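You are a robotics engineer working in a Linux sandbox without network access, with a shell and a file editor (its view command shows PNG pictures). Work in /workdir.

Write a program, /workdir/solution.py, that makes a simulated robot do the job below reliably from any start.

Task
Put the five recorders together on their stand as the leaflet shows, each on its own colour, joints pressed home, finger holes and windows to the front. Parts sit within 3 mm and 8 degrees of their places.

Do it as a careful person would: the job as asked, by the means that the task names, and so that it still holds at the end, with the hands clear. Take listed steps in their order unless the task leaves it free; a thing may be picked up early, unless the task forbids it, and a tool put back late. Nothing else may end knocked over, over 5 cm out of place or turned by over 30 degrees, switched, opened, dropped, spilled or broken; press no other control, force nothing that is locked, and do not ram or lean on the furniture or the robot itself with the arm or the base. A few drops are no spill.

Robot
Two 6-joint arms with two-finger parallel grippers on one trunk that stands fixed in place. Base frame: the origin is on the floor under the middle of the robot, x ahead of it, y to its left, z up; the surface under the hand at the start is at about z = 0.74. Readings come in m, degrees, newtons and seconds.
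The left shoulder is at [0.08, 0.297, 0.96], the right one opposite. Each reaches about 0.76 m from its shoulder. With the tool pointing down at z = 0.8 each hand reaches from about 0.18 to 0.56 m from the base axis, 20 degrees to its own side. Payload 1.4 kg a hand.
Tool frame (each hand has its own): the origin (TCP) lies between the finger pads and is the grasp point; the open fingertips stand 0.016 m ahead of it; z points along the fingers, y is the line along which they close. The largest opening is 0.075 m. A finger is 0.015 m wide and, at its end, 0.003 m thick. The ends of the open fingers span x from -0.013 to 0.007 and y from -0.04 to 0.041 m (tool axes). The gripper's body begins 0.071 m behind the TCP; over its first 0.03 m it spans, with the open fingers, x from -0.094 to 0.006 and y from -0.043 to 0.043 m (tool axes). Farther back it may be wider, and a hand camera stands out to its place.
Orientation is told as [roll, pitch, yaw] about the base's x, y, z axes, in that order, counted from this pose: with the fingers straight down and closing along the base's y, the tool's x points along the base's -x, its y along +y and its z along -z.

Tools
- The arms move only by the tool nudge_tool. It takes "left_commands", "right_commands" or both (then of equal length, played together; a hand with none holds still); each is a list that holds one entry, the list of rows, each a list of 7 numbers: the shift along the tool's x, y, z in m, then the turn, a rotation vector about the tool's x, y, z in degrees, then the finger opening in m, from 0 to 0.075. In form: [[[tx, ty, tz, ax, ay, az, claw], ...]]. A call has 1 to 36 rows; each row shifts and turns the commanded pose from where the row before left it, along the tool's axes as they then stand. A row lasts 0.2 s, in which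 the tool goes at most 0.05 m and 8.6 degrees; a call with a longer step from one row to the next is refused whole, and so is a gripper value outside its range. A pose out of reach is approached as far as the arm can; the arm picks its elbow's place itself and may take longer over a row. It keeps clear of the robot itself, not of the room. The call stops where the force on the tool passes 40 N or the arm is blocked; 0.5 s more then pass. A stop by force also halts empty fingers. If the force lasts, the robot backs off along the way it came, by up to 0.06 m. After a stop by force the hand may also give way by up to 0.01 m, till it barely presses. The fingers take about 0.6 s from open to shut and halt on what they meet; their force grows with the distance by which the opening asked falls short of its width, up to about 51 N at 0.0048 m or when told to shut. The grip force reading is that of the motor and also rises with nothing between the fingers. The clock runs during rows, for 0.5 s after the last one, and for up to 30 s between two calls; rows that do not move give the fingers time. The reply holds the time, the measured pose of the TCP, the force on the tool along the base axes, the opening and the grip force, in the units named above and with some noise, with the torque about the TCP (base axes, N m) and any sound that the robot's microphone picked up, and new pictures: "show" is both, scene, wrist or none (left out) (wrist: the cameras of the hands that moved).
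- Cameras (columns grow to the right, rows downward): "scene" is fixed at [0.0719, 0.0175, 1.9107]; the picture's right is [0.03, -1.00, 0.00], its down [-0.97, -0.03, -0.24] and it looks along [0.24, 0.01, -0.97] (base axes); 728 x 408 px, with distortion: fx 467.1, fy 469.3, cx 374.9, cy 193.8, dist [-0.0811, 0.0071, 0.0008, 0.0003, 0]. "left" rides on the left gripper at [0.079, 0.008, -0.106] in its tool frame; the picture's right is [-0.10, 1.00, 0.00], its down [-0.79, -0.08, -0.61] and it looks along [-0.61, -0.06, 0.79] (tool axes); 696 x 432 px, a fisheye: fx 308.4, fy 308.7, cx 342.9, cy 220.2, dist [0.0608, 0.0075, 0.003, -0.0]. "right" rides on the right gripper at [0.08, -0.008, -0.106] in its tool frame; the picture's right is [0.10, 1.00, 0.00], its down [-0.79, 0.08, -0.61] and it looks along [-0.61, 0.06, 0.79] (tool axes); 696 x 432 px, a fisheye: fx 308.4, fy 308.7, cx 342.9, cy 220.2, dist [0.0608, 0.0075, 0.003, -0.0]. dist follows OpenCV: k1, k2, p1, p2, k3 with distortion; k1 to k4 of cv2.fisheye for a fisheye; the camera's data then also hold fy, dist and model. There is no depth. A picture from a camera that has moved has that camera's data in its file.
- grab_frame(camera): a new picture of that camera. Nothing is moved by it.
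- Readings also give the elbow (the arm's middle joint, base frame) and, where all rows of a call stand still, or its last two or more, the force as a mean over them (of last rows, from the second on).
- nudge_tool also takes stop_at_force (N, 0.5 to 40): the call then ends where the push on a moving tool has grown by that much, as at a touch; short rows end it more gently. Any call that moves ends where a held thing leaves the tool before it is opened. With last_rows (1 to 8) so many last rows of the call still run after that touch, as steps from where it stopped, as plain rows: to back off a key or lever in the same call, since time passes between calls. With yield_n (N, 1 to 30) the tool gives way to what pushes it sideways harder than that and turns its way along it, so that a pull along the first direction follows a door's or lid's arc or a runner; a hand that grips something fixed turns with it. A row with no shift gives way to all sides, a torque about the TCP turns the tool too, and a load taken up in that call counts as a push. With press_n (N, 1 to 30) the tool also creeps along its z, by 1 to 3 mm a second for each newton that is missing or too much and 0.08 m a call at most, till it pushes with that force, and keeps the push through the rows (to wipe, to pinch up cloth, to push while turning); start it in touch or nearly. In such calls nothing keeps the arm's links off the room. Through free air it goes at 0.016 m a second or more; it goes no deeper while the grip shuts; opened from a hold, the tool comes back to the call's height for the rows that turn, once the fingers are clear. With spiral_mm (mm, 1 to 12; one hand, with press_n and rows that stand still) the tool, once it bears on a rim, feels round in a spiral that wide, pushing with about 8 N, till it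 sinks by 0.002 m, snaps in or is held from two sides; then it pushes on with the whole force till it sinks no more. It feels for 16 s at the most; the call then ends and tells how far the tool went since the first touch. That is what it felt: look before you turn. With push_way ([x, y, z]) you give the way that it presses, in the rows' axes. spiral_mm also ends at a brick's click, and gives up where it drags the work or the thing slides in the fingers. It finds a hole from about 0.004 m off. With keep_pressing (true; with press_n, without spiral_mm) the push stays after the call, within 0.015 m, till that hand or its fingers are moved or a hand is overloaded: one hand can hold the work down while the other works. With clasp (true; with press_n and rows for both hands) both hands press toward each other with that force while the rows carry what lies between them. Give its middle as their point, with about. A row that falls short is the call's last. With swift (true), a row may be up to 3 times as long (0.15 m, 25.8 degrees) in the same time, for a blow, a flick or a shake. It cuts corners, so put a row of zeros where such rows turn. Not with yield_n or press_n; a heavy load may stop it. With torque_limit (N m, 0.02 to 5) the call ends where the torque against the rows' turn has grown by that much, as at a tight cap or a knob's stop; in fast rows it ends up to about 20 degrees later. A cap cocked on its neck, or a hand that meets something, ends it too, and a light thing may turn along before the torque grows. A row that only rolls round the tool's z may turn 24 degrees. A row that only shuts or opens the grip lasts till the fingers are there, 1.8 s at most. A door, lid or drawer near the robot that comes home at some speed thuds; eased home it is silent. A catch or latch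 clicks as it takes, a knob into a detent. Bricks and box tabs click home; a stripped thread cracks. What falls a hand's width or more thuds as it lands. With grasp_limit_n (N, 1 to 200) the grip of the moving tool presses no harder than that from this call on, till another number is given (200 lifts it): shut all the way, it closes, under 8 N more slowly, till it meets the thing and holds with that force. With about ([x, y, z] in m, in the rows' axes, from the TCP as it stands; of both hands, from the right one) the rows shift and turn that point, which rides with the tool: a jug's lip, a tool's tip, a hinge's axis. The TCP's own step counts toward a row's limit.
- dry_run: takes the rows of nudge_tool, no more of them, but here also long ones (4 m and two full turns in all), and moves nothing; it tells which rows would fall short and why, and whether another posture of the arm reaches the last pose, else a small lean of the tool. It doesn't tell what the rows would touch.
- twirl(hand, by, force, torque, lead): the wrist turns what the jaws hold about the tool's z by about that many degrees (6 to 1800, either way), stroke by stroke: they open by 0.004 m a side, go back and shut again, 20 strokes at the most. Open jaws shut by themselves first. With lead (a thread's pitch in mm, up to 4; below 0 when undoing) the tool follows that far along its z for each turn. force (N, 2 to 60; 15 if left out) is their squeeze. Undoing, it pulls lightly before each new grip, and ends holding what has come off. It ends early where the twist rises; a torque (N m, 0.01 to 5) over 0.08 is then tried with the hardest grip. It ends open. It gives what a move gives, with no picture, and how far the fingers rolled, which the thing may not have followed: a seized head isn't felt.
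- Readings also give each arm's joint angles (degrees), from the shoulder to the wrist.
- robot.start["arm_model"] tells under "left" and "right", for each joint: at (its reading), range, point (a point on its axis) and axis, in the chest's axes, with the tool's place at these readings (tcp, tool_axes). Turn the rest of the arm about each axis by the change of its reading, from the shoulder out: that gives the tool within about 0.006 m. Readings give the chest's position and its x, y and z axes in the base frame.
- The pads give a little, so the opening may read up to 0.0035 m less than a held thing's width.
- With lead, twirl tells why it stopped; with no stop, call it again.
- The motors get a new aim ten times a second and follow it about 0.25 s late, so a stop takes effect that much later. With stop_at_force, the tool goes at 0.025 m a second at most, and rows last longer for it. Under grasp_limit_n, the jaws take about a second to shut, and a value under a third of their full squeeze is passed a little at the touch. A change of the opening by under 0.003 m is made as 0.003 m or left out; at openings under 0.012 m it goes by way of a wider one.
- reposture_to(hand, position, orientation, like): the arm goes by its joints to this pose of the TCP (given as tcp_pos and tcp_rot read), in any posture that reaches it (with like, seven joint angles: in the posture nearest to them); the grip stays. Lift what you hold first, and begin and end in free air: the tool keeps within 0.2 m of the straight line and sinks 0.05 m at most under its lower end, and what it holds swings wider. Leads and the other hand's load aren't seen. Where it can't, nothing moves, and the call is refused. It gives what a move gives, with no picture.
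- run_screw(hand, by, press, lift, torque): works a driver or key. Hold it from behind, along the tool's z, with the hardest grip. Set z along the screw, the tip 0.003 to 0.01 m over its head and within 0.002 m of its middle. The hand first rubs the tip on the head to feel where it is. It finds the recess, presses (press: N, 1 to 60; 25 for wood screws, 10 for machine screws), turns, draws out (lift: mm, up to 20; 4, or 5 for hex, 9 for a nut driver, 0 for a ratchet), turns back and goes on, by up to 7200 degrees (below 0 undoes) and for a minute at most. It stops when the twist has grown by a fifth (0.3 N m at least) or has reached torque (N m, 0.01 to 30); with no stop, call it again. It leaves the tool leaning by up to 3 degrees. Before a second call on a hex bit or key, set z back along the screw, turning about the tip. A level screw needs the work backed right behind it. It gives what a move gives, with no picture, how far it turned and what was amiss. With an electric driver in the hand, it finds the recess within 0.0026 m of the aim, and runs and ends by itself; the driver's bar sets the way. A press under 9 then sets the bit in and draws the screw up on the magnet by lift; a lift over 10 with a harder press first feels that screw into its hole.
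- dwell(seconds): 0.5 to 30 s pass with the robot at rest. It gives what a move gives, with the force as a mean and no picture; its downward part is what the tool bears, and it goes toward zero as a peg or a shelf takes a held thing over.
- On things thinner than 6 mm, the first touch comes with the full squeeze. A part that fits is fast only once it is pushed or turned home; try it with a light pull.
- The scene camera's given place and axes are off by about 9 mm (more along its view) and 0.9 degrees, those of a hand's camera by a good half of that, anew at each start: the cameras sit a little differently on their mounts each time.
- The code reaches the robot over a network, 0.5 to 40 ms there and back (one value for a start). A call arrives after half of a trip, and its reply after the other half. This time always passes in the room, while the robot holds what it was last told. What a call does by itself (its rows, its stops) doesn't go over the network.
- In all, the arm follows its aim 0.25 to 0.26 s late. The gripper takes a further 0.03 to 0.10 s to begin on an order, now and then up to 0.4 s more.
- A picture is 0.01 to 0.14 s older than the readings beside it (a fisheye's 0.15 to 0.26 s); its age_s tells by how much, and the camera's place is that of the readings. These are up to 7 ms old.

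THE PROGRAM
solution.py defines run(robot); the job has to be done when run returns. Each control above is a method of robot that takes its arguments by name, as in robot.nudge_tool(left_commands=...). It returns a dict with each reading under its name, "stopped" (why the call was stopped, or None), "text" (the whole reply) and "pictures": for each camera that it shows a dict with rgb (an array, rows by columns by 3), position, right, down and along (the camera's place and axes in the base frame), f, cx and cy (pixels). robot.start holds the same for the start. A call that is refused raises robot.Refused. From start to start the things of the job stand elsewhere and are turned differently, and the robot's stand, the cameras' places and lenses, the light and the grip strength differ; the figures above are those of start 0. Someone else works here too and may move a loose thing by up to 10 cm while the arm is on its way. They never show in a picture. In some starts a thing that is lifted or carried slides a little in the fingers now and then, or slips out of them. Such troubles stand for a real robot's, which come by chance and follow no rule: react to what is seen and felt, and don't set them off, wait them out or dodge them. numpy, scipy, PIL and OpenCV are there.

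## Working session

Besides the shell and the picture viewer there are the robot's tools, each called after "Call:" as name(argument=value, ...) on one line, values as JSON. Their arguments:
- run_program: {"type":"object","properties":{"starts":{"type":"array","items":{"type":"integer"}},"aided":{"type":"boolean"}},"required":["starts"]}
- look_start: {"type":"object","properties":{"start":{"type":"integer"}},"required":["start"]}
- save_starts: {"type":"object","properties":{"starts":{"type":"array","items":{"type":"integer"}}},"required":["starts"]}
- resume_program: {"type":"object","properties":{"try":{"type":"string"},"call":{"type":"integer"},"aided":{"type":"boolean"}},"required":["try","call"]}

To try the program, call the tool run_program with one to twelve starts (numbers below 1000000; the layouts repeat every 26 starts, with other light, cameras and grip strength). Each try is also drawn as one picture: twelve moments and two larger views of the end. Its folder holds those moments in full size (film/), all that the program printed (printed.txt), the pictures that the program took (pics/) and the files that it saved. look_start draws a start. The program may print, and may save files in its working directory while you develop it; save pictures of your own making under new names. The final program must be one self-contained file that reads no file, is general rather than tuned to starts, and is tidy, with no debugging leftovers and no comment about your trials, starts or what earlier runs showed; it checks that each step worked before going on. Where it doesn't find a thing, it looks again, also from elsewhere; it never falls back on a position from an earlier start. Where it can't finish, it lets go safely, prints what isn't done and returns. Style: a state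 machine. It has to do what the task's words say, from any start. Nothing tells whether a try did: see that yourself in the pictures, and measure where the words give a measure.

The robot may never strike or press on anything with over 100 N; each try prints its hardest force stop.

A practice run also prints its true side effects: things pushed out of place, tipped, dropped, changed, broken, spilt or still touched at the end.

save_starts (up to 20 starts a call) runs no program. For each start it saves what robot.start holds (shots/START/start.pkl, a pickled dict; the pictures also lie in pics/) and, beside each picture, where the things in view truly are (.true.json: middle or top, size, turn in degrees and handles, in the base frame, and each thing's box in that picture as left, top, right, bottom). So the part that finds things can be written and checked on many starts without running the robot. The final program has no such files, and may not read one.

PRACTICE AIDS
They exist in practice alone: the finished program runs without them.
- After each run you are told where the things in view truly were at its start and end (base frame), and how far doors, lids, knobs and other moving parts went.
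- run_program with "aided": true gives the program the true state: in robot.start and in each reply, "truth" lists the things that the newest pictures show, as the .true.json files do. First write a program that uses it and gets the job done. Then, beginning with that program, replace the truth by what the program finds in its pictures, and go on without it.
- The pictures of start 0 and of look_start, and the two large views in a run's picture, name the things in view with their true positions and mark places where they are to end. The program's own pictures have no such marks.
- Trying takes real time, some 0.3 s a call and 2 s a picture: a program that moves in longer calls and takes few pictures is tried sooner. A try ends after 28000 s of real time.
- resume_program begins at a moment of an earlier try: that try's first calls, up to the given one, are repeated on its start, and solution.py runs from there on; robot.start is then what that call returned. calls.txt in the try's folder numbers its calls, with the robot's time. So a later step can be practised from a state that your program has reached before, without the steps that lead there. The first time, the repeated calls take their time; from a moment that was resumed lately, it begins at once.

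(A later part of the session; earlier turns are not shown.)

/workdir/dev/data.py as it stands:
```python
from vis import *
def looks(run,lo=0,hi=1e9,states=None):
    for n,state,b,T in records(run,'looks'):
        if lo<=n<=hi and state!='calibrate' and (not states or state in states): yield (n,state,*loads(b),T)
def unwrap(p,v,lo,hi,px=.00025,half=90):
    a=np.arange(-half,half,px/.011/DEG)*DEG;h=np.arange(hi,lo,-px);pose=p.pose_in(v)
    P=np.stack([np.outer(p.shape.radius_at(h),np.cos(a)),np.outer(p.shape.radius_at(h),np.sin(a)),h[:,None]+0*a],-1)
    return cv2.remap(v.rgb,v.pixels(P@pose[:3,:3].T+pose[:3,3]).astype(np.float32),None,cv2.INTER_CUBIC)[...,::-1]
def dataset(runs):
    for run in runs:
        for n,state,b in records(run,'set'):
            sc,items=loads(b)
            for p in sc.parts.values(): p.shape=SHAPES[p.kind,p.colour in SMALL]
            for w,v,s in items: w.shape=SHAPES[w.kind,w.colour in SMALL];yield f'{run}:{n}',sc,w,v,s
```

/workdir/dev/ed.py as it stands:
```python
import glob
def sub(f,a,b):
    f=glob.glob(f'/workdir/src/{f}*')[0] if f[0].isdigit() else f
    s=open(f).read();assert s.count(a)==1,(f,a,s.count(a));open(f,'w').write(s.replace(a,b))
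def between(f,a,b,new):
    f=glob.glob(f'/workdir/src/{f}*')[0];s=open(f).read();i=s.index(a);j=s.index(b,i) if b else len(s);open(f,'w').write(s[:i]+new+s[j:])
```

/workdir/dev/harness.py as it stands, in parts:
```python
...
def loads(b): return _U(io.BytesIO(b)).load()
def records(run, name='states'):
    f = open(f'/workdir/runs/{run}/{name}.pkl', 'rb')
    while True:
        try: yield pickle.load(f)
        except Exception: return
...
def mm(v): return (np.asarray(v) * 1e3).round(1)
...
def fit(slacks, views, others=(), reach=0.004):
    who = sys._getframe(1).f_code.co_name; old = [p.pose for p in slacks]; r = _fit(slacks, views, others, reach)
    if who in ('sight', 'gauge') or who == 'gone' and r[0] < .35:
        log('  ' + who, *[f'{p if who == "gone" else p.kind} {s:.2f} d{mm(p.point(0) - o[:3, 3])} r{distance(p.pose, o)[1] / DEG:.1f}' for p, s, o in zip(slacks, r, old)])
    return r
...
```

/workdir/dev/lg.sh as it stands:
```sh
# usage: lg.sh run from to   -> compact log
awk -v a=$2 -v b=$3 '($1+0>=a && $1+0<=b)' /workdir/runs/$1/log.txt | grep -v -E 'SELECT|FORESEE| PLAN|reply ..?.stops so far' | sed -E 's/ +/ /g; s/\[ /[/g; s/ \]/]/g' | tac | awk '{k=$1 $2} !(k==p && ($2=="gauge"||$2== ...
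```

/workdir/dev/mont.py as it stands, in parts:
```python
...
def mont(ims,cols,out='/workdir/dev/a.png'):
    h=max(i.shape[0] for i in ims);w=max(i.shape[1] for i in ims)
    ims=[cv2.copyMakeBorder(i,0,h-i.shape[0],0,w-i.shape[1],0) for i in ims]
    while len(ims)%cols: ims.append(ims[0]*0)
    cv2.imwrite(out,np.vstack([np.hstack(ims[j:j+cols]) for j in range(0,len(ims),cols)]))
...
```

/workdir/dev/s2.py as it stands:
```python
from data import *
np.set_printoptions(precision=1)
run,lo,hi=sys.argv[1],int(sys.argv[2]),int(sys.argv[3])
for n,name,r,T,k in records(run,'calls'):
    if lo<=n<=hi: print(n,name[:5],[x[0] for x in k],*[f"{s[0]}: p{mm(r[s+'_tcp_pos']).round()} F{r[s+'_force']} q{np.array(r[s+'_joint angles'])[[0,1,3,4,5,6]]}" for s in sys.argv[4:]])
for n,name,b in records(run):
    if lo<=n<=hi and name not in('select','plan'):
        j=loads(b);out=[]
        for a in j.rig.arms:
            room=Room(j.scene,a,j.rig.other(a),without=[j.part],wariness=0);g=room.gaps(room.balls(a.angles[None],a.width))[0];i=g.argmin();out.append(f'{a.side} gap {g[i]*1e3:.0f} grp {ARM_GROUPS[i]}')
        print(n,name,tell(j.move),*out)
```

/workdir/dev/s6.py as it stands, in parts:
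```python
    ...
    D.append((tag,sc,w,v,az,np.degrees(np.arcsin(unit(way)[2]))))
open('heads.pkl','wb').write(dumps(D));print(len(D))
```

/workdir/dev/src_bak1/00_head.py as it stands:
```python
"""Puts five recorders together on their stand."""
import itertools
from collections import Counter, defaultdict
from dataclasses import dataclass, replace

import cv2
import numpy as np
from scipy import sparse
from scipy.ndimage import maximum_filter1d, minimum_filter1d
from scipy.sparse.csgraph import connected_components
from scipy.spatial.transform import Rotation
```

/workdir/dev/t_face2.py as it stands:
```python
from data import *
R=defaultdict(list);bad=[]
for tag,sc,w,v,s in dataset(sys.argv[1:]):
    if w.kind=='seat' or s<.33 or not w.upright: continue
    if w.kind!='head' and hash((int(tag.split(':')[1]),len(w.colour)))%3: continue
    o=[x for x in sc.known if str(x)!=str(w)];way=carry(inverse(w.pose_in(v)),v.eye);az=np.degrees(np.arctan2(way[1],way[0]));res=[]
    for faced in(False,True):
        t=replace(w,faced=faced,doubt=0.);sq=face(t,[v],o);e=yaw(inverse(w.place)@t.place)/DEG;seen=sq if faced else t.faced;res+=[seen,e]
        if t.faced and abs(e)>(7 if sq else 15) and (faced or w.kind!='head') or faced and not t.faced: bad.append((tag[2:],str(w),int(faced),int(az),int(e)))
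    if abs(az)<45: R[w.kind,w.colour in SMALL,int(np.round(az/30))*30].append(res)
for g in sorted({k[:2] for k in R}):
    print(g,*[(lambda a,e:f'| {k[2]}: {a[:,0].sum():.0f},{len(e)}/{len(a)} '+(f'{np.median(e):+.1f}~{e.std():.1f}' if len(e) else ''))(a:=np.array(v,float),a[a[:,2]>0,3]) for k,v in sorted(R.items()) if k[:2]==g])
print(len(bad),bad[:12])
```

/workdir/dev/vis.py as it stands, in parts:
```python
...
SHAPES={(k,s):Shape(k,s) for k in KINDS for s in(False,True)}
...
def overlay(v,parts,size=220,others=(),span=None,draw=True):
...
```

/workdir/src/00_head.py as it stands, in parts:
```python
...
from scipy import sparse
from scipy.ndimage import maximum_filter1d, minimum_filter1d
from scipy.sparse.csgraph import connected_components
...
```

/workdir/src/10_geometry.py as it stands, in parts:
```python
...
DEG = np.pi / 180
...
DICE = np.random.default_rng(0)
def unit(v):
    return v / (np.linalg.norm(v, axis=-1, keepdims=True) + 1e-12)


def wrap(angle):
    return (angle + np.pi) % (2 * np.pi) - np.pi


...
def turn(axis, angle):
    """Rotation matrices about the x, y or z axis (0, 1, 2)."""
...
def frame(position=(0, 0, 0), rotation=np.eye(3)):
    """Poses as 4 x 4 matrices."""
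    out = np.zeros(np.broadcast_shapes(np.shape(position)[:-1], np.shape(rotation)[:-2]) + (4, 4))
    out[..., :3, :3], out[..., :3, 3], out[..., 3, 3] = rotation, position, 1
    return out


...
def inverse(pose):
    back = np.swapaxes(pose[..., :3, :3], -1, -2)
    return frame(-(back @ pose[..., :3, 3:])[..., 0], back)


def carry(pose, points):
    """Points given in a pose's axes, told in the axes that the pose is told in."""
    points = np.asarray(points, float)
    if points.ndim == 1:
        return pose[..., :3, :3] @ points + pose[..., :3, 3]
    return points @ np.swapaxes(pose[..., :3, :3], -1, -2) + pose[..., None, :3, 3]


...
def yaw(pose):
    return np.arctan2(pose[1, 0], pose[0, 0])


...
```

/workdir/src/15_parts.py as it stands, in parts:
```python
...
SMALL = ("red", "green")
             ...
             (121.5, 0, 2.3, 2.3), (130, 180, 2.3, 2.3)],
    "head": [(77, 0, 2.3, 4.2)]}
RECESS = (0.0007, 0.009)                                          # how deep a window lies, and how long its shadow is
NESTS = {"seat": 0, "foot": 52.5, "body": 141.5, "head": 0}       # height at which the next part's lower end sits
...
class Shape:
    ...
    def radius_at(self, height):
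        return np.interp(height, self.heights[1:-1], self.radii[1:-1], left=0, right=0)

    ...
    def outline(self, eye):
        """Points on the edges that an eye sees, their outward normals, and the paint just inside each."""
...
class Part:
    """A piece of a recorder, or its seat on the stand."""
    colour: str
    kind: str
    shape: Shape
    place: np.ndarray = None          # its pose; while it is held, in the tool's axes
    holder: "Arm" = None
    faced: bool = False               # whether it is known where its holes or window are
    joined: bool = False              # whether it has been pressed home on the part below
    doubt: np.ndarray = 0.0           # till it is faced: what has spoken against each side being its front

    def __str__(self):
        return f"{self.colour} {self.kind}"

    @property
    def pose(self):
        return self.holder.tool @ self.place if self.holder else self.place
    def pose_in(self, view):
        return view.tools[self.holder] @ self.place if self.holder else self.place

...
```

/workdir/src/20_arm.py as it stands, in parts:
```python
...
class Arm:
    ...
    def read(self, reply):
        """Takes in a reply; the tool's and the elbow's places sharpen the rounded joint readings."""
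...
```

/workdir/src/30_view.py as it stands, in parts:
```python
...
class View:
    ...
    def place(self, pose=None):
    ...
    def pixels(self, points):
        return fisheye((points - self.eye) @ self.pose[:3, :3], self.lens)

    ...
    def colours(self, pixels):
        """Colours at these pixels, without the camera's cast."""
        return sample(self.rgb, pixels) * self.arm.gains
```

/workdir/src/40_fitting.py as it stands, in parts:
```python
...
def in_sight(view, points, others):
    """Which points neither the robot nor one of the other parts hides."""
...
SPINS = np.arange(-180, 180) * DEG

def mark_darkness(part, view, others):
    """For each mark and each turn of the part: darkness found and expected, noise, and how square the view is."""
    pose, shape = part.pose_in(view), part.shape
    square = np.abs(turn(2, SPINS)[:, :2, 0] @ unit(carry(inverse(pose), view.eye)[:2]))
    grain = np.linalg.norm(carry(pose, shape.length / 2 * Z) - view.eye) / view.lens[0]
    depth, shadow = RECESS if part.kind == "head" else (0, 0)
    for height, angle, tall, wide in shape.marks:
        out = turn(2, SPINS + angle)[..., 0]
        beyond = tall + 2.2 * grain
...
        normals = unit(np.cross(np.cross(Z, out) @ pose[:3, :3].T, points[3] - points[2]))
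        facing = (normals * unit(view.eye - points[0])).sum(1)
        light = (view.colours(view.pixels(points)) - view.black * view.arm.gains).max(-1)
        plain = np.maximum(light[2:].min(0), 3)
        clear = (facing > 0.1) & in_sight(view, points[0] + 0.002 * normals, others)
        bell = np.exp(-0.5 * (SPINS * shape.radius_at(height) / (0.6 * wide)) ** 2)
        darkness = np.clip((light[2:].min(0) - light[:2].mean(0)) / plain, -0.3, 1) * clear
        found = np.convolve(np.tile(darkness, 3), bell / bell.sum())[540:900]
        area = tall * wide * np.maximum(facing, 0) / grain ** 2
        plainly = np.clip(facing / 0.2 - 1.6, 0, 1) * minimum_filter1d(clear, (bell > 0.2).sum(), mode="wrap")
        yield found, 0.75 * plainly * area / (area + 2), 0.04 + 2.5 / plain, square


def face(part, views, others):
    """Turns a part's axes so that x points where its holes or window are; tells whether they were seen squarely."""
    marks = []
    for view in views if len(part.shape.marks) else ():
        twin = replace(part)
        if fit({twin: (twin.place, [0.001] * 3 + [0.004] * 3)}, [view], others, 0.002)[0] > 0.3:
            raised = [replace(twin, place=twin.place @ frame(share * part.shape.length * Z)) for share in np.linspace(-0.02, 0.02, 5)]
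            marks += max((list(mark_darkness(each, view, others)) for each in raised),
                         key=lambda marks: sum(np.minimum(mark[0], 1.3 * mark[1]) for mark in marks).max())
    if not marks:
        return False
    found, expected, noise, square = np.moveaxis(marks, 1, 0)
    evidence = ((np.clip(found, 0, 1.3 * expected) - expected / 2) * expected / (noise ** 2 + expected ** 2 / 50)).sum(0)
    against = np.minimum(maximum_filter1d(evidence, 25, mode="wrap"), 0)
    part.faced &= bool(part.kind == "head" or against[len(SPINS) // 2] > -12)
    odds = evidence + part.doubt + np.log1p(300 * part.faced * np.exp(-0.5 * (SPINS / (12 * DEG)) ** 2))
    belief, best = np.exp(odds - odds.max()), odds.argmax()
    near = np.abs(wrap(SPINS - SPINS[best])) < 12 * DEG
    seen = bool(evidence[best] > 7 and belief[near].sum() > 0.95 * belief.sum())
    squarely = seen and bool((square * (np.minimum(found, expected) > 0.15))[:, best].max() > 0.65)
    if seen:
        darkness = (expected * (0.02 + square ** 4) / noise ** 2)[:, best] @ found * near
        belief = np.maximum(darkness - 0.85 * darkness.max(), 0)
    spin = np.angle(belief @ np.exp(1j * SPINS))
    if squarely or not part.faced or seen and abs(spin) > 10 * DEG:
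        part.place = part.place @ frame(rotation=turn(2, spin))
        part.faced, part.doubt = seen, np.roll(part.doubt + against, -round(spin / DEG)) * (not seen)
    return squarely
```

```bash
cd /workdir/dev && cat ../src/00_head.py && python - <<'E'
from ed import *
sub('15','"head": [(77, 0, 2.3, 4.2)]}','"head": [(77, 0, 2.3, 4.7)]}')
sub('15','''    joined: bool''','''    sure: bool = False                # whether they have been seen squarely since it was last put down
    joined: bool''')
between('40','def mark_darkness',None,'''def mark_darkness(part, view, others):
    """For each mark and each turn of the part: darkness found and expected, noise, a keener match, and its worth."""
    pose, shape = part.pose_in(view), part.shape
    ahead, aside = (unit(carry(inverse(pose), view.eye) * [1, 1, 0]) @ turn(2, SPINS)).T[:2]
    grain = np.linalg.norm(carry(pose, shape.length / 2 * Z) - view.eye) / view.lens[0]
    depth, shadow = RECESS if part.kind == "head" else (0, 0)
    for height, angle, tall, wide in shape.marks:
        out, beyond, half = turn(2, SPINS + angle)[..., 0], tall + 2.2 * grain, wide / shape.radius_at(height) / DEG
        heights = height + np.reshape([-0.3 * tall, 0.3 * tall, -beyond - shadow, beyond], (4, 1, 1))
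        points = carry(pose, (shape.radius_at(heights) + 0.0003 - depth) * out + heights * Z)
        normals = unit(np.cross(np.cross(Z, out) @ pose[:3, :3].T, points[3] - points[2]))
        facing = (normals * unit(view.eye - points[0])).sum(1)
        clear = (facing > 0.1) & in_sight(view, points[0] + 0.002 * normals, others)
        light = (view.colours(view.pixels(points)) - view.black * view.arm.gains).max(-1)
        plain = np.maximum(light[2:].min(0), 3)
        darkness = np.clip((light[2:].min(0) - light[:2].mean(0)) / plain, -0.3, 1)
        found = gaussian_filter1d(darkness * clear, 0.6 * half, mode="wrap")
        area = tall * wide * np.maximum(facing, 0) / grain ** 2
        plainly = np.clip(facing / 0.2 - 1.6, 0, 1) * minimum_filter1d(clear, int(2 * half), mode="wrap")
        keen, worth = found, np.abs(ahead)
        if part.kind == "head":                                   # only a window's nearer rim shows sharply
            slope = gaussian_filter1d(darkness, 1.5, order=1, mode="wrap") * clear
            keen, worth = np.where(aside > 0, -np.roll(slope, -round(half)), np.roll(slope, round(half))), worth ** 0.5
        yield found, 0.75 * plainly * area / (area + 2), 0.04 + 2.5 / plain, keen, worth


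def face(part, views, others):
    """Turns a part's axes so that x points where its holes or window are; tells whether they were seen squarely."""
    marks = []
    for view in views if len(part.shape.marks) else ():
        twin = replace(part)
        if fit({twin: (twin.place, [0.001] * 3 + [0.004] * 2 + [0.0001])}, [view], others, 0.002)[0] > 0.3:
            places = twin.place @ frame(np.outer(np.linspace(-0.02, 0.02, 5), Z) * part.shape.length)
            marks += max((list(mark_darkness(replace(twin, place=place), view, others)) for place in places),
                         key=lambda marks: sum(np.minimum(mark[0], 1.3 * mark[1]) for mark in marks).max())
    if not marks:
        return False
    found, expected, noise, keen, worth = np.moveaxis(marks, 1, 0)
    evidence = ((np.clip(found, 0, 1.3 * expected) - expected / 2) * expected / (noise ** 2 + expected ** 2 / 50)).sum(0)
    against = np.minimum(maximum_filter1d(evidence, 25, mode="wrap"), 0)
    part.faced &= bool(part.kind == "head" or against[len(SPINS) // 2] > -12)
    odds = evidence + part.doubt + np.log1p(300 * part.faced * np.exp(-0.5 * (SPINS / (12 * DEG)) ** 2))
    belief, best = np.exp(odds - odds.max()), odds.argmax()
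    near = np.abs(wrap(SPINS - SPINS[best])) < 12 * DEG
    seen = bool(evidence[best] > 7 and belief[near].sum() > 0.95 * belief.sum())
    squarely = seen and bool((worth * (np.minimum(found, expected) > 0.15))[:, best].max() > 0.65)
    if seen:
        match = (expected * (0.02 + worth ** 4) / noise ** 2)[:, best] @ keen * near
        belief = np.maximum(match - 0.85 * match.max(), 0)
    spin = np.angle(belief @ np.exp(1j * SPINS))
    if squarely or not part.faced or seen and abs(spin) > 10 * DEG:
        part.place = part.place @ frame(rotation=turn(2, spin))
        part.faced, part.sure = seen, squarely
        part.doubt = np.roll(part.doubt + against, -round(spin / DEG)) * (not seen)
    return squarely
''')
sub('00','maximum_filter1d','gaussian_filter1d, maximum_filter1d')
sub('15','RECESS = (0.0007, 0.009)','RECESS = (0.0003, 0.009)')
E
cat > s7.py <<'E'
from data import *
D=loads(open('heads.pkl','rb').read());R=defaultdict(list);bad=[];miss=[]
for tag,sc,w,v,az,el in D:
    w.shape=SHAPES['head',w.colour in SMALL];o=[x for x in sc.known if str(x)!=str(w)];d=DICE.uniform(-6,6)*DEG
    t=replace(w,faced=True,doubt=0.,sure=False,place=w.place@frame(rotation=turn(2,d)));sq=face(t,[v],o);e=yaw(inverse(w.place)@t.place)/DEG
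    R[w.holder is v.arm,int(round(abs(az)/15)*15)].append(e*np.sign(az) if sq else np.nan)
    if sq and abs(e)>3.2 or not sq and abs(az)<50 and in_sight(v,carry(w.pose_in(v),np.array([[.015,y,w.shape.marks[0,0]] for y in(-.003,.003)])),o).all():
        im=overlay(v,[w],200,o,draw=False);cv2.putText(im,f'{tag[9:]} {e*sq:.0f} a{az:.0f}',(0,10),0,.36,(0,255,0));(bad if sq else miss).append(im)
for k,x in sorted(R.items()): x=np.array(x);print(k,np.isfinite(x).sum(),'/',len(x),f'{np.nanmedian(x):+.1f}~{np.nanpercentile(abs(x),90):.1f} max {np.nanmax(abs(x)):.1f}')
print(len(bad),len(miss));mont((bad+[miss[0]*0]*12)[:12]+miss[::max(len(miss)//24,1)][:24],12)
E
python s7.py 2>/dev/null
```

```text
"""Puts five recorders together on their stand."""
import itertools
from collections import Counter, defaultdict
from contextlib import suppress
from dataclasses import dataclass, replace

import cv2
import numpy as np
from scipy import sparse
from scipy.ndimage import maximum_filter1d, minimum_filter1d
from scipy.sparse.csgraph import connected_components
from scipy.spatial.distance import cdist
from scipy.spatial.transform import Rotation
(False, 0) 55 / 76 +0.6~1.9 max 4.4
(False, 15) 65 / 77 +0.3~1.6 max 20.7
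(False, 30) 68 / 90 +0.4~1.7 max 8.5
(False, 45) 25 / 43 -0.1~2.5 max 13.1
(False, 60) 34 / 39 -0.1~1.7 max 24.7
(True, 0) 9 / 9 +0.9~1.4 max 1.4
(True, 15) 26 / 31 +0.3~2.3 max 3.0
(True, 30) 12 / 22 +3.1~4.2 max 4.5
(True, 45) 0 / 14 +nan~nan max nan
(True, 60) 0 / 14 +nan~nan max nan
14 9
```

View /workdir/dev/a.png

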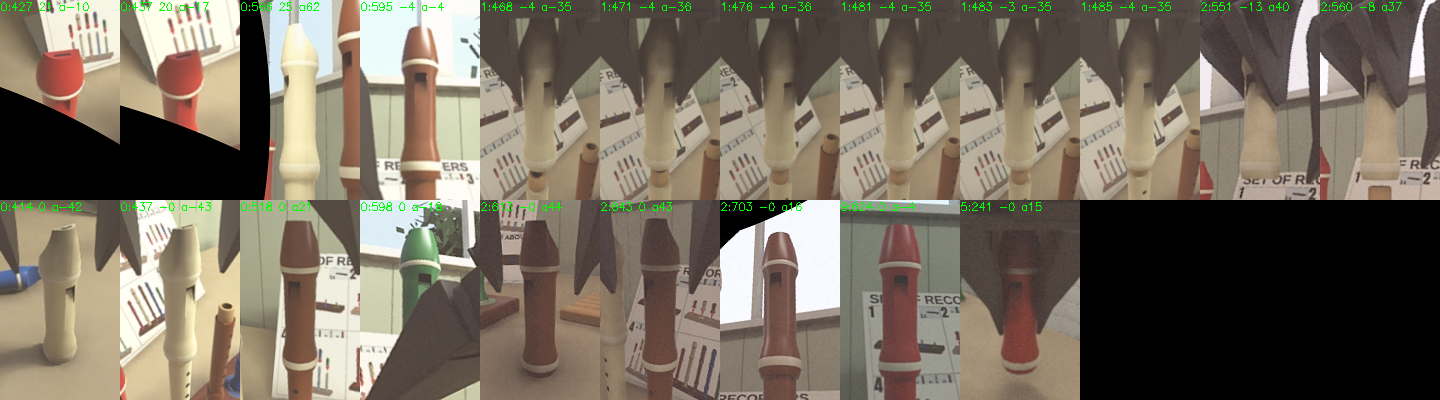

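```bash
cd /workdir/dev && cat > s8.py <<'E'
from data import *
np.set_printoptions(precision=2)
D=loads(open('heads.pkl','rb').read())
def tr(f,e,a):
    if f.f_code.co_name!='face' or 'harness' in f.f_code.co_filename: return
    def t2(f,e,a):
        if e=='return':
            L=f.f_locals
            if 'best' not in L: print('  nofit');return
            b=L['best'];bel=np.exp(L['odds']-L['odds'].max())
            print('  best',b-180,'ev',L['evidence'][[165,172,180,188,195,b]].round(),'share',(bel[L['near']].sum()/bel.sum()).round(2),'f/e/n',np.array([L[k][0,b] for k in('found','expected','noise')]),'keen',(L['keen'][0]*L['near']).max().round(3))
    return t2
for tag,sc,w,v,az,el in D:
    if f'{tag[9:]}a{az:.0f}' in '0:414a-42 0:437a-43 0:518a21 2:703a16 9:624a-4 2:643a43 0:427a-10 0:566a62 2:551a40 2:560a37 0:595a-4'.split():
        w.shape=SHAPES['head',w.colour in SMALL];o=[x for x in sc.known if str(x)!=str(w)];print(tag[9:],end='')
        sys.settrace(tr);face(replace(w,faced=True,doubt=0.),[v],o);sys.settrace(None)
E
python s8.py
```

```text
0:414  best 11 ev [10. 16. 20. 20. 11. 21.] share 0.9 f/e/n [0.59 0.45 0.06] keen 0.101
0:427  best 10 ev [ 3.  6.  9. 11. 11. 11.] share 0.97 f/e/n [0.5  0.6  0.06] keen 0.027
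0:437  best -3 ev [10. 16. 16. 13.  8. 17.] share 1.0 f/e/n [0.66 0.67 0.06] keen 0.121
0:518  best 5 ev [10. 12. 13. 12. 10. 13.] share 0.91 f/e/n [0.89 0.69 0.14] keen 0.161
0:566  best 17 ev [0. 0. 0. 0. 0. 7.] share 0.97 f/e/n [0.44 0.62 0.05] keen 0.002
0:566  best 7 ev [ 0.  0.  0. 11.  9. 12.] share 1.0 f/e/n [0.83 0.64 0.14] keen 0.149
0:595  best -1 ev [10. 15. 17. 15.  9. 18.] share 1.0 f/e/n [0.88 0.67 0.11] keen 0.154
2:551  best -10 ev [5. 0. 0. 0. 0. 9.] share 1.0 f/e/n [0.62 0.63 0.11] keen 0.019
2:560  best -6 ev [ 7. 13.  0.  0.  0. 14.] share 1.0 f/e/n [0.74 0.65 0.1 ] keen 0.007
2:643  best 4 ev [1. 6. 5. 3. 2. 7.] share 0.87 f/e/n [0.91 0.69 0.22] keen 0.196
2:703  best 6 ev [ 5. 11.  9. 12.  7. 12.] share 0.79 f/e/n [0.81 0.67 0.13] keen 0.18
9:624  best 9 ev [2. 3. 1. 4. 2. 5.] share 0.76 f/e/n [0.81 0.68 0.24] keen 0.157
```

```bash
cd /workdir/dev && python - <<'E'
from ed import *
sub('40','darkness found and expected, noise, a keener match, and its worth."""','darkness found and expected, noise, and how square the view is."""')
between('40','        keen, worth = found','def face','''        noise, square = 2.5 / plain, np.abs(ahead)
        if part.kind == "head":                                   # a window is told by its nearer rim, which shows sharply
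            slope = gaussian_filter1d(darkness, 1.5, order=1, mode="wrap") * clear
            rim = np.where(aside > 0, -np.roll(slope, -round(half)), np.roll(slope, round(half)))
            found, noise, square = np.minimum(6 * rim, 1.5 * found), noise / 2, square ** 0.5
        yield found, 0.75 * plainly * area / (area + 2), 0.04 + noise, square


''')
sub('40','found, expected, noise, keen, worth = np','found, expected, noise, square = np')
sub('40','bool((worth * (np','bool((square * (np')
sub('40','''        match = (expected * (0.02 + worth ** 4) / noise ** 2)[:, best] @ keen * near
        belief = np.maximum(match - 0.85 * match.max(), 0)''','''        darkness = (expected * (0.02 + square ** 4) / noise ** 2)[:, best] @ found * near
        belief = np.maximum(darkness - 0.85 * darkness.max(), 0)''')
E
python s7.py 2>/dev/null; python t_face2.py 027_start0 027_start1 027_start2 027_start3 027_start9 | grep -v "^('head"
```

```text
(False, 0) 45 / 76 +0.6~2.5 max 5.1
(False, 15) 60 / 77 -0.0~2.7 max 23.9
(False, 30) 60 / 90 +0.3~2.2 max 3.0
(False, 45) 24 / 43 +0.1~2.4 max 3.0
(False, 60) 26 / 39 +0.4~1.5 max 1.8
(True, 0) 9 / 9 +0.7~1.1 max 1.4
(True, 15) 26 / 31 +0.1~1.8 max 2.3
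(True, 30) 0 / 22 +nan~nan max nan
(True, 45) 0 / 14 +nan~nan max nan
(True, 60) 0 / 14 +nan~nan max nan
7 27
('body', False) | -30: 49,49/51 -0.2~0.8 | 0: 80,80/80 -0.2~0.7 | 30: 77,77/77 -0.2~0.8
('body', True) | -30: 22,22/22 -0.0~0.9 | 0: 39,39/39 -0.3~0.6 | 30: 19,19/19 -0.6~0.4
('foot', False) | -30: 36,38/46 +0.5~1.2 | 0: 49,52/76 -0.7~0.7 | 30: 20,21/59 -1.5~0.6
('foot', True) | -30: 14,16/29 +1.0~0.9 | 0: 17,17/36 -0.3~0.6 | 30: 4,5/24 -1.7~0.7
3 [('7_start0:427', 'red head', 1, -9, 23), ('7_start0:437', 'red head', 1, -17, 21), ('7_start3:110', 'cream foot', 0, 26, -25)]
```

```bash
cd /workdir/dev && python - <<'E'
from ed import *
sub('40','''                         key=lambda marks: sum(np.minimum(mark[0], 1.3 * mark[1]) for mark in marks).max())''','''                         key=lambda marks: sum(found * expected / (noise + 0.1) for found, expected, noise, _ in marks).max())''')
E
python s7.py 2>/dev/null; python t_face2.py 027_start0 027_start1 027_start2 027_start3 027_start9 | grep -v "^('head"
cat > s9.py <<'E'
from data import *
C=defaultdict(list);ims=[]
for tag,sc,w,v,s in dataset(['027_start0','027_start1','027_start2','027_start3','027_start9']):
    if w.kind!='foot' or s<.33 or not w.upright or w.holder or int(tag.split(':')[1])%2: continue
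    o=[x for x in sc.known if str(x)!=str(w)];way=carry(inverse(w.pose_in(v)),v.eye)-w.shape.marks[0,0]*Z
    if unit(way)[0]<.8 or not in_sight(v,carry(w.pose_in(v),np.array([[.015,y,w.shape.marks[0,0]] for y in(-.005,.005)])),o).all(): continue
    t=replace(w,faced=True,doubt=0.);sq=face(t,[v],o);C[w.colour].append(sq)
    if not sq: im=overlay(v,[w],160,o,draw=False);cv2.putText(im,f'{tag[9:]} {np.linalg.norm(way):.2f}',(0,10),0,.36,(0,255,0));ims.append(im)
print({k:(sum(v),len(v)) for k,v in C.items()});mont(ims[:28],14)
E
python s9.py
```

```text
(False, 0) 55 / 76 +0.6~2.1 max 4.4
(False, 15) 61 / 77 +0.2~1.5 max 2.7
(False, 30) 62 / 90 +0.4~1.8 max 2.8
(False, 45) 24 / 43 +0.2~2.4 max 3.0
(False, 60) 26 / 39 +0.5~1.6 max 2.5
(True, 0) 9 / 9 +0.9~1.4 max 1.4
(True, 15) 26 / 31 +0.1~1.8 max 3.0
(True, 30) 0 / 22 +nan~nan max nan
(True, 45) 0 / 14 +nan~nan max nan
(True, 60) 0 / 14 +nan~nan max nan
3 13
('body', False) | -30: 49,49/51 -0.2~0.8 | 0: 80,80/80 -0.2~0.7 | 30: 77,77/77 -0.2~0.8
('body', True) | -30: 22,22/22 -0.0~0.9 | 0: 39,39/39 -0.3~0.6 | 30: 19,19/19 -0.5~0.4
('foot', False) | -30: 36,38/46 +0.5~1.2 | 0: 49,52/76 -0.7~0.7 | 30: 20,21/59 -1.5~0.6
('foot', True) | -30: 14,16/29 +0.9~0.9 | 0: 17,18/36 -0.3~0.6 | 30: 4,5/24 -1.7~0.7
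1 [('7_start3:110', 'cream foot', 0, 26, -25)]
{'cream': (30, 30), 'red': (27, 29), 'blue': (27, 27), 'brown': (31, 32), 'green': (9, 12)}
```

```bash
cd /workdir/dev && sh lg.sh 027_start2 768 790 | grep "face" | awk '{printf "%s %s %s %s %s | ", $1,$3,$4,$6,$8} NR%3==0{print ""}'; sh lg.sh 027_start2 372 384 | grep -v face; python s2.py 027_start2 378 383 right | sed -E 's/ +/ /g'; python s2.py 027_start1 374 377 right | sed -E 's/ +/ /g';  sh lg.sh 027_start1 370 380 | grep -v face
```

```text
768 head seen ->-1.1 y0 | 768 body seen ->-1.5 y0 | 768 foot seen ->0.1 y0 | 
771 head kept ->-1.5 y8 | 771 body seen ->2.1 y3 | 771 foot seen ->1.9 y3 | 
774 head kept ->0.7 y2 | 774 body seen ->-2.9 y-2 | 774 foot seen ->-4.1 y-3 | 
777 head kept ->1.0 y4 | 777 body seen ->2.4 y4 | 777 foot seen ->1.6 y4 | 
780 head seen ->4.9 y6 | 780 body seen ->-5.3 y-4 | 780 foot seen ->-5.1 y-3 | 
783 head seen ->-0.5 y0 | 783 body seen ->-1.3 y0 | 783 foot kept ->-0.0 y0 | 
372 ALIGN blue body [[500 -75 927] y-4 t1] [[500 -74 797] y-6 t0]
374 gauge body 0.59 d[-0.6 0.1 -0.3] r0.3 foot 0.55 d[-0.4 0.5 1.2] r0.2
378 trim [-0.1 0.5] h 6.0
379 gauge body 0.59 d[0.1 -0.7 0.] r0.6 foot 0.50 d[-0.1 0.4 0.4] r0.2
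379 INSERT blue body [[501 -73 916] y-5 t1] [[500 -74 797] y-6 t0]
382 PRINT insert (blue body): it doesn't slide on
382 RECOVER blue body [[499 -74 907] y-5 t1] [[500 -74 797] y-6 t0]
383 plan R34/0.65! c0.8 0.1s
383 TRANSPORT blue body [[499 -75 930] y-5 t0] [[500 -74 797] y-6 t0]
384 ALIGN blue body [[500 -73 932] y-5 t1] [[500 -74 797] y-6 t0]
378 nudge ['r'] r: p[500. -67. 949.] F[5.1, 1.8, -0.8] q[ 30.2 29.1 78.8 39.8 104.9 32.1]
379 nudge ['l', 'r'] r: p[500. -67. 949.] F[3.8, 1.9, -0.7] q[ 30.2 29.1 78.8 39.8 104.9 32.1]
380 nudge ['r'] r: p[498. -68. 940.] F[-2.4, -2.1, 2.0] q[ 30.3 30. 79.1 39.9 105. 32. ]
381 nudge ['l'] r: p[498. -68. 940.] F[-2.9, -1.8, 1.8] q[ 30.3 30. 79.1 39.9 105. 32.1]
382 nudge ['r'] r: p[498. -68. 940.] F[6.3, 2.3, 2.1] q[ 30.5 28.3 82.4 36.5 105.8 32.3]
383 nudge ['r'] r: p[497. -69. 964.] F[-1.7, -1.5, -4.0] q[ 30.5 27.9 77.5 42. 105.8 32.2]
379 insert R35/0.66! c0.1 left gap 35 grp 0 right gap 33 grp 0
382 recover R35/0.66! c0.1 left gap 35 grp 0 right gap 32 grp 0
383 transport R34/0.65! c0.8 left gap 35 grp 0 right gap 35 grp 0
374 nudge ['r'] r: p[ 288. -135. 802.] F[1.4, -2.6, 4.1] q[ 8.2 19.7 145.6 10.3 55.1 98.2]
375 nudge ['r'] r: p[ 281. -104. 757.] F[-6.2, -8.3, 10.7] q[ 15.8 31.7 146.4 -6.1 56. 107.6]
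376 nudge ['r'] r: p[ 281. -104. 757.] F[-5.8, -6.9, 9.8] q[ 15.8 31.7 146.4 -6.1 56. 107.6]
377 nudge ['r'] r: p[ 281. -104. 757.] F[-5.0, -7.5, 10.9] q[ 15.8 31.7 146.4 -6.1 56. 107.6]
374 grasp R55/0.75t c3.2 left gap 35 grp 0 right gap 35 grp 0
377 recover R55/0.75t c3.2 left gap 35 grp 0 right gap 3 grp 0
377 release R55/0.75t c3.2 left gap 35 grp 0 right gap 3 grp 0
370 CHECK red head [[291 -80 753] y-180 t89] [[450 148 866] y-4 t0]
371 sight head 0.54 d[-0.1 2.1 -0.5] r0.5
371 plan R55/0.75t c3.2 1.4s
371 APPROACH red head [[291 -80 753] y-180 t89] [[450 148 866] y-4 t0]
374 sight head 0.60 d[-0.3 -0.4 -0.5] r0.1
374 GRASP red head [[291 -80 753] y-180 t89] [[450 148 866] y-4 t0]
377 PRINT grasp (red head): the hand doesn't get there
377 RECOVER red head [[290 -78 753] y86 t90] [[450 148 866] y-4 t0]
377 RELEASE red head [[290 -78 753] y86 t90] [[450 148 866] y-4 t0]
379 CHECK red head [[290 -78 753] y86 t90] [[450 148 866] y-4 t0]
380 sight head 0.61 d[2.1 1.9 0.5] r3.6
380 plan R-45/0.59t c3.5 1.6s
380 APPROACH red head [[290 -78 753] y86 t90] [[450 148 866] y-4 t0]
```

```bash
cd /workdir/dev && cat > s10.py <<'E'
from data import *
np.set_printoptions(precision=1)
E=[];K=Counter();TR=[];N=Counter()
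for run in sys.argv[1:]:
    S=list(records(run));C={r[0]:r for r in records(run,'calls')};e=[]
    for (n,name,b),(n2,name2,b2) in zip(S,S[1:]):
        K[name]+=n2-n;N[name]+=1
        if name=='grasp':
            j=loads(b);m=j.move;p=j.part;a=m.arm
            tool=p.pose@frame(rotation=turn(2,yaw(inverse(p.pose)@m.source.pose)))@m.grasp
            a=loads(b2).move.arm;a.read(C[n2-1][2]);e.append(mm((inverse(tool)@a.tool)[:3,3]))
    e=np.array(e);print(run,len(e),'mean',e.mean(0),'sd',e.std(0),'max',abs(e).max(0))
print({k:(N[k]//len(sys.argv[1:]),v//len(sys.argv[1:])) for k,v in K.items() if v})
E
python s10.py 027_start0 027_start1 027_start9; sh lg.sh 027_start6 44 52;  sh lg.sh 027_start6 266 300
```

```text
027_start0 26 mean [-0.1 -0.  -0. ] sd [1.5 1.2 0.6] max [4.3 3.2 1.6]
027_start1 32 mean [-0.1 -0.  -0.6] sd [1.3 1.8 2.8] max [ 4.6  7.5 15.7]
027_start9 27 mean [-0.1  0.3 -0. ] sd [0.7 0.9 0.7] max [1.5 2.3 1.4]
{'calibrate': (1, 30), 'approach': (31, 77), 'grasp': (28, 72), 'lift': (22, 45), 'transport': (23, 26), 'align': (15, 127), 'insert': (15, 40), 'release': (28, 56), 'check': (28, 28), 'inspect': (13, 41), 'twist': (5, 5), 'match': (5, 13), 'press': (10, 66), 'set_down': (7, 22), 'finish': (1, 1), 'locate': (0, 3)}
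44 sight head 0.45 d[-2.2 -1.5 -1.6] r0.3
44 face head kept -0 ->-134.8 [ y-133 t89]
44 plan L135/0.23(sk-15,ro12,sh7)l c8.2 2.3s
44 APPROACH green head [[752 359 753] y-120 t89] [[511 -447 817] y47 t0]
46 sight head 0.44 d[-1.2 1. -0.9] r0.3
46 face head kept -0 ->-122.8 [ y-120 t89]
46 GRASP green head [[752 359 753] y-120 t89] [[511 -447 817] y47 t0]
49 PRINT grasp (green head): the hand doesn't get there
49 RECOVER green head [[759 366 753] y151 t90] [[511 -447 817] y47 t0]
49 RELEASE green head [[759 366 753] y151 t90] [[511 -447 817] y47 t0]
51 CHECK green head [[759 365 753] y150 t90] [[511 -447 817] y47 t0]
52 sight head 0.47 d[4. 4.1 -0.3] r0.2
52 face head kept -0 ->-122.7 [ y150 t90]
52 plan None 0.4s
52 plan L30/0.85! c0.0 0.2s
52 APPROACH red foot [[410 88 765] y4 t0] 
267 sight foot 0.56 d[1.2 -1. -1.2] r0.1
267 face foot seen -8 ->-4.0 [ y0 t0]
267 plan L145/0.07(sk-45,ro-6,sh8)l c7.7 2.7s
267 APPROACH green head [[759 365 753] y150 t90] [[511 -447 817] y47 t0]
270 sight head 0.51 d[2.1 -0. 1.1] r0.9
270 face head kept -0 ->-121.9 [ y150 t90]
270 GRASP green head [[759 365 753] y150 t90] [[511 -447 817] y47 t0]
274 width 28.2
274 LIFT green head [[780 387 754] y166 t90] [[511 -447 817] y47 t0]
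276 gauge head 0.22 d[3.8 -1.3 4.] r1.9
276 PRINT lift (green head): it isn't seen in the fingers as it should be
276 RECOVER green head [[774 387 761] y164 t91] [[511 -447 817] y47 t0]
276 plan L145/0.09(sk-45,ro-5,sh11)l c5.3 2.2s
276 TRANSPORT green head [[774 387 761] y164 t91] [[511 -447 817] y47 t0]
277 reply [('stopped', 'stopped in row 14 (left hand): the held thing left the tool; the commanded pose is now the measured one'), ('heard',
278 PRINT transport (green head): stopped in row 14 (left hand): the held thing left the tool; the commanded pose is now the measured one
278 RECOVER green head [[901 262 753] y-85 t89] [[511 -447 817] y47 t0]
278 RELEASE green head [[901 262 753] y-85 t89] [[511 -447 817] y47 t0]
279 CHECK green head [[901 262 753] y-85 t89] [[511 -447 817] y47 t0]
280 sight head 0.14 d[7.5 0.1 -1.5] r0.5
280 LOCATE green head [[901 262 753] y-85 t89] [[511 -447 817] y47 t0]
280 route 2 1.2s
290 sight head 0.00 d[0. 0. 0.] r0.0
299 sight head 0.22 d[-3.2 -5.9 0.2] r0.3
```

```bash
cd /workdir/dev && python s2.py 027_start6 45 51 left | sed -E 's/ +/ /g'; cat > s11.py <<'E'
from data import *
ims=[]
for n,state,job,views,T in looks(sys.argv[1],int(sys.argv[2]),int(sys.argv[-1])):
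    if str(n) in sys.argv[2:]:
      for v in views:
        im=(255*(v.rgb/255.)**.75).astype(np.uint8)[...,::-1].copy();p=job.part;pose=p.pose_in(v)
        for q in v.pixels(carry(pose,p.shape.outline(carry(inverse(pose),v.eye))[0])): cv2.circle(im,(int(q[0]),int(q[1])),0,(0,255,255))
        cv2.putText(im,f'{n} {state}',(90,22),0,.7,(0,255,0));ims.append(im[:,80:-80])
mont(ims,3)
E
python s11.py 027_start6 46 52 276; sed -n '/^JOINT_LOW/,/^def joint_angles/p' ../src/10_geometry.py
```

```text
45 nudge ['l'] l: p[689. 376. 782.] F[0.0, 0.3, 2.9] q[ -9.2 64.1 62.2 8.1 75.9 -21.2]
46 nudge ['l'] l: p[689. 376. 782.] F[0.4, -0.5, 2.9] q[ -9.2 64.1 62.2 8.1 75.9 -21.2]
47 nudge ['l'] l: p[737. 372. 756.] F[-11.7, -1.1, 4.3] q[ -7.9 84.7 27.2 20.6 77.2 -19.9]
48 nudge ['l'] l: p[737. 378. 755.] F[7.5, 0.7, 3.3] q[ -8.4 84.7 27.4 20.4 77.2 -19.7]
49 nudge ['l'] l: p[736. 376. 756.] F[4.3, -0.5, 2.9] q[ -8.5 84.7 27.2 20.8 76.5 -20.1]
50 nudge ['l'] l: p[736. 376. 756.] F[2.5, 0.1, 2.5] q[ -8.5 84.7 27.2 20.8 76.5 -20.1]
51 nudge ['l'] l: p[695. 381. 789.] F[12.3, 1.7, -2.8] q[ -9.6 64.3 60.9 7.6 75.8 -21. ]
46 grasp L135/0.23(sk-15,ro12,sh7)l c8.2 left gap 9 grp 1 right gap 35 grp 0
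49 recover L135/0.23(sk-15,ro12,sh7)l c8.2 left gap 7 grp 1 right gap 35 grp 0
49 release L135/0.23(sk-15,ro12,sh7)l c8.2 left gap 7 grp 1 right gap 35 grp 0
51 check L135/0.23(sk-15,ro12,sh7)l c8.2 left gap 13 grp 1 right gap 35 grp 0
JOINT_LOW = np.array([-148, -88, 16, -88, -88, -118]) * DEG
JOINT_HIGH = np.array([148, 118, 175, 88, 88, 118]) * DEG
STIFFNESS = np.array([80.0, 80, 80, 10, 10, 10])            # N m / rad


def chain(angles):
    """Joint origins, joint axes and the tool's pose, in the axes of the arm's base."""
    rotation, point = np.eye(3), np.zeros(np.shape(angles)[:-1] + (3,))
    origins, axes = [], []
    for joint, axis in enumerate(JOINT_AXES):
        point = point + rotation @ LINKS[joint]
        rotation = rotation @ turn(axis, angles[..., joint])
        origins.append(point)
        axes.append(rotation[..., axis])
    return np.stack(origins, -2), np.stack(axes, -2), frame(point + rotation @ LINKS[6], rotation)


def joint_angles(tool):
```

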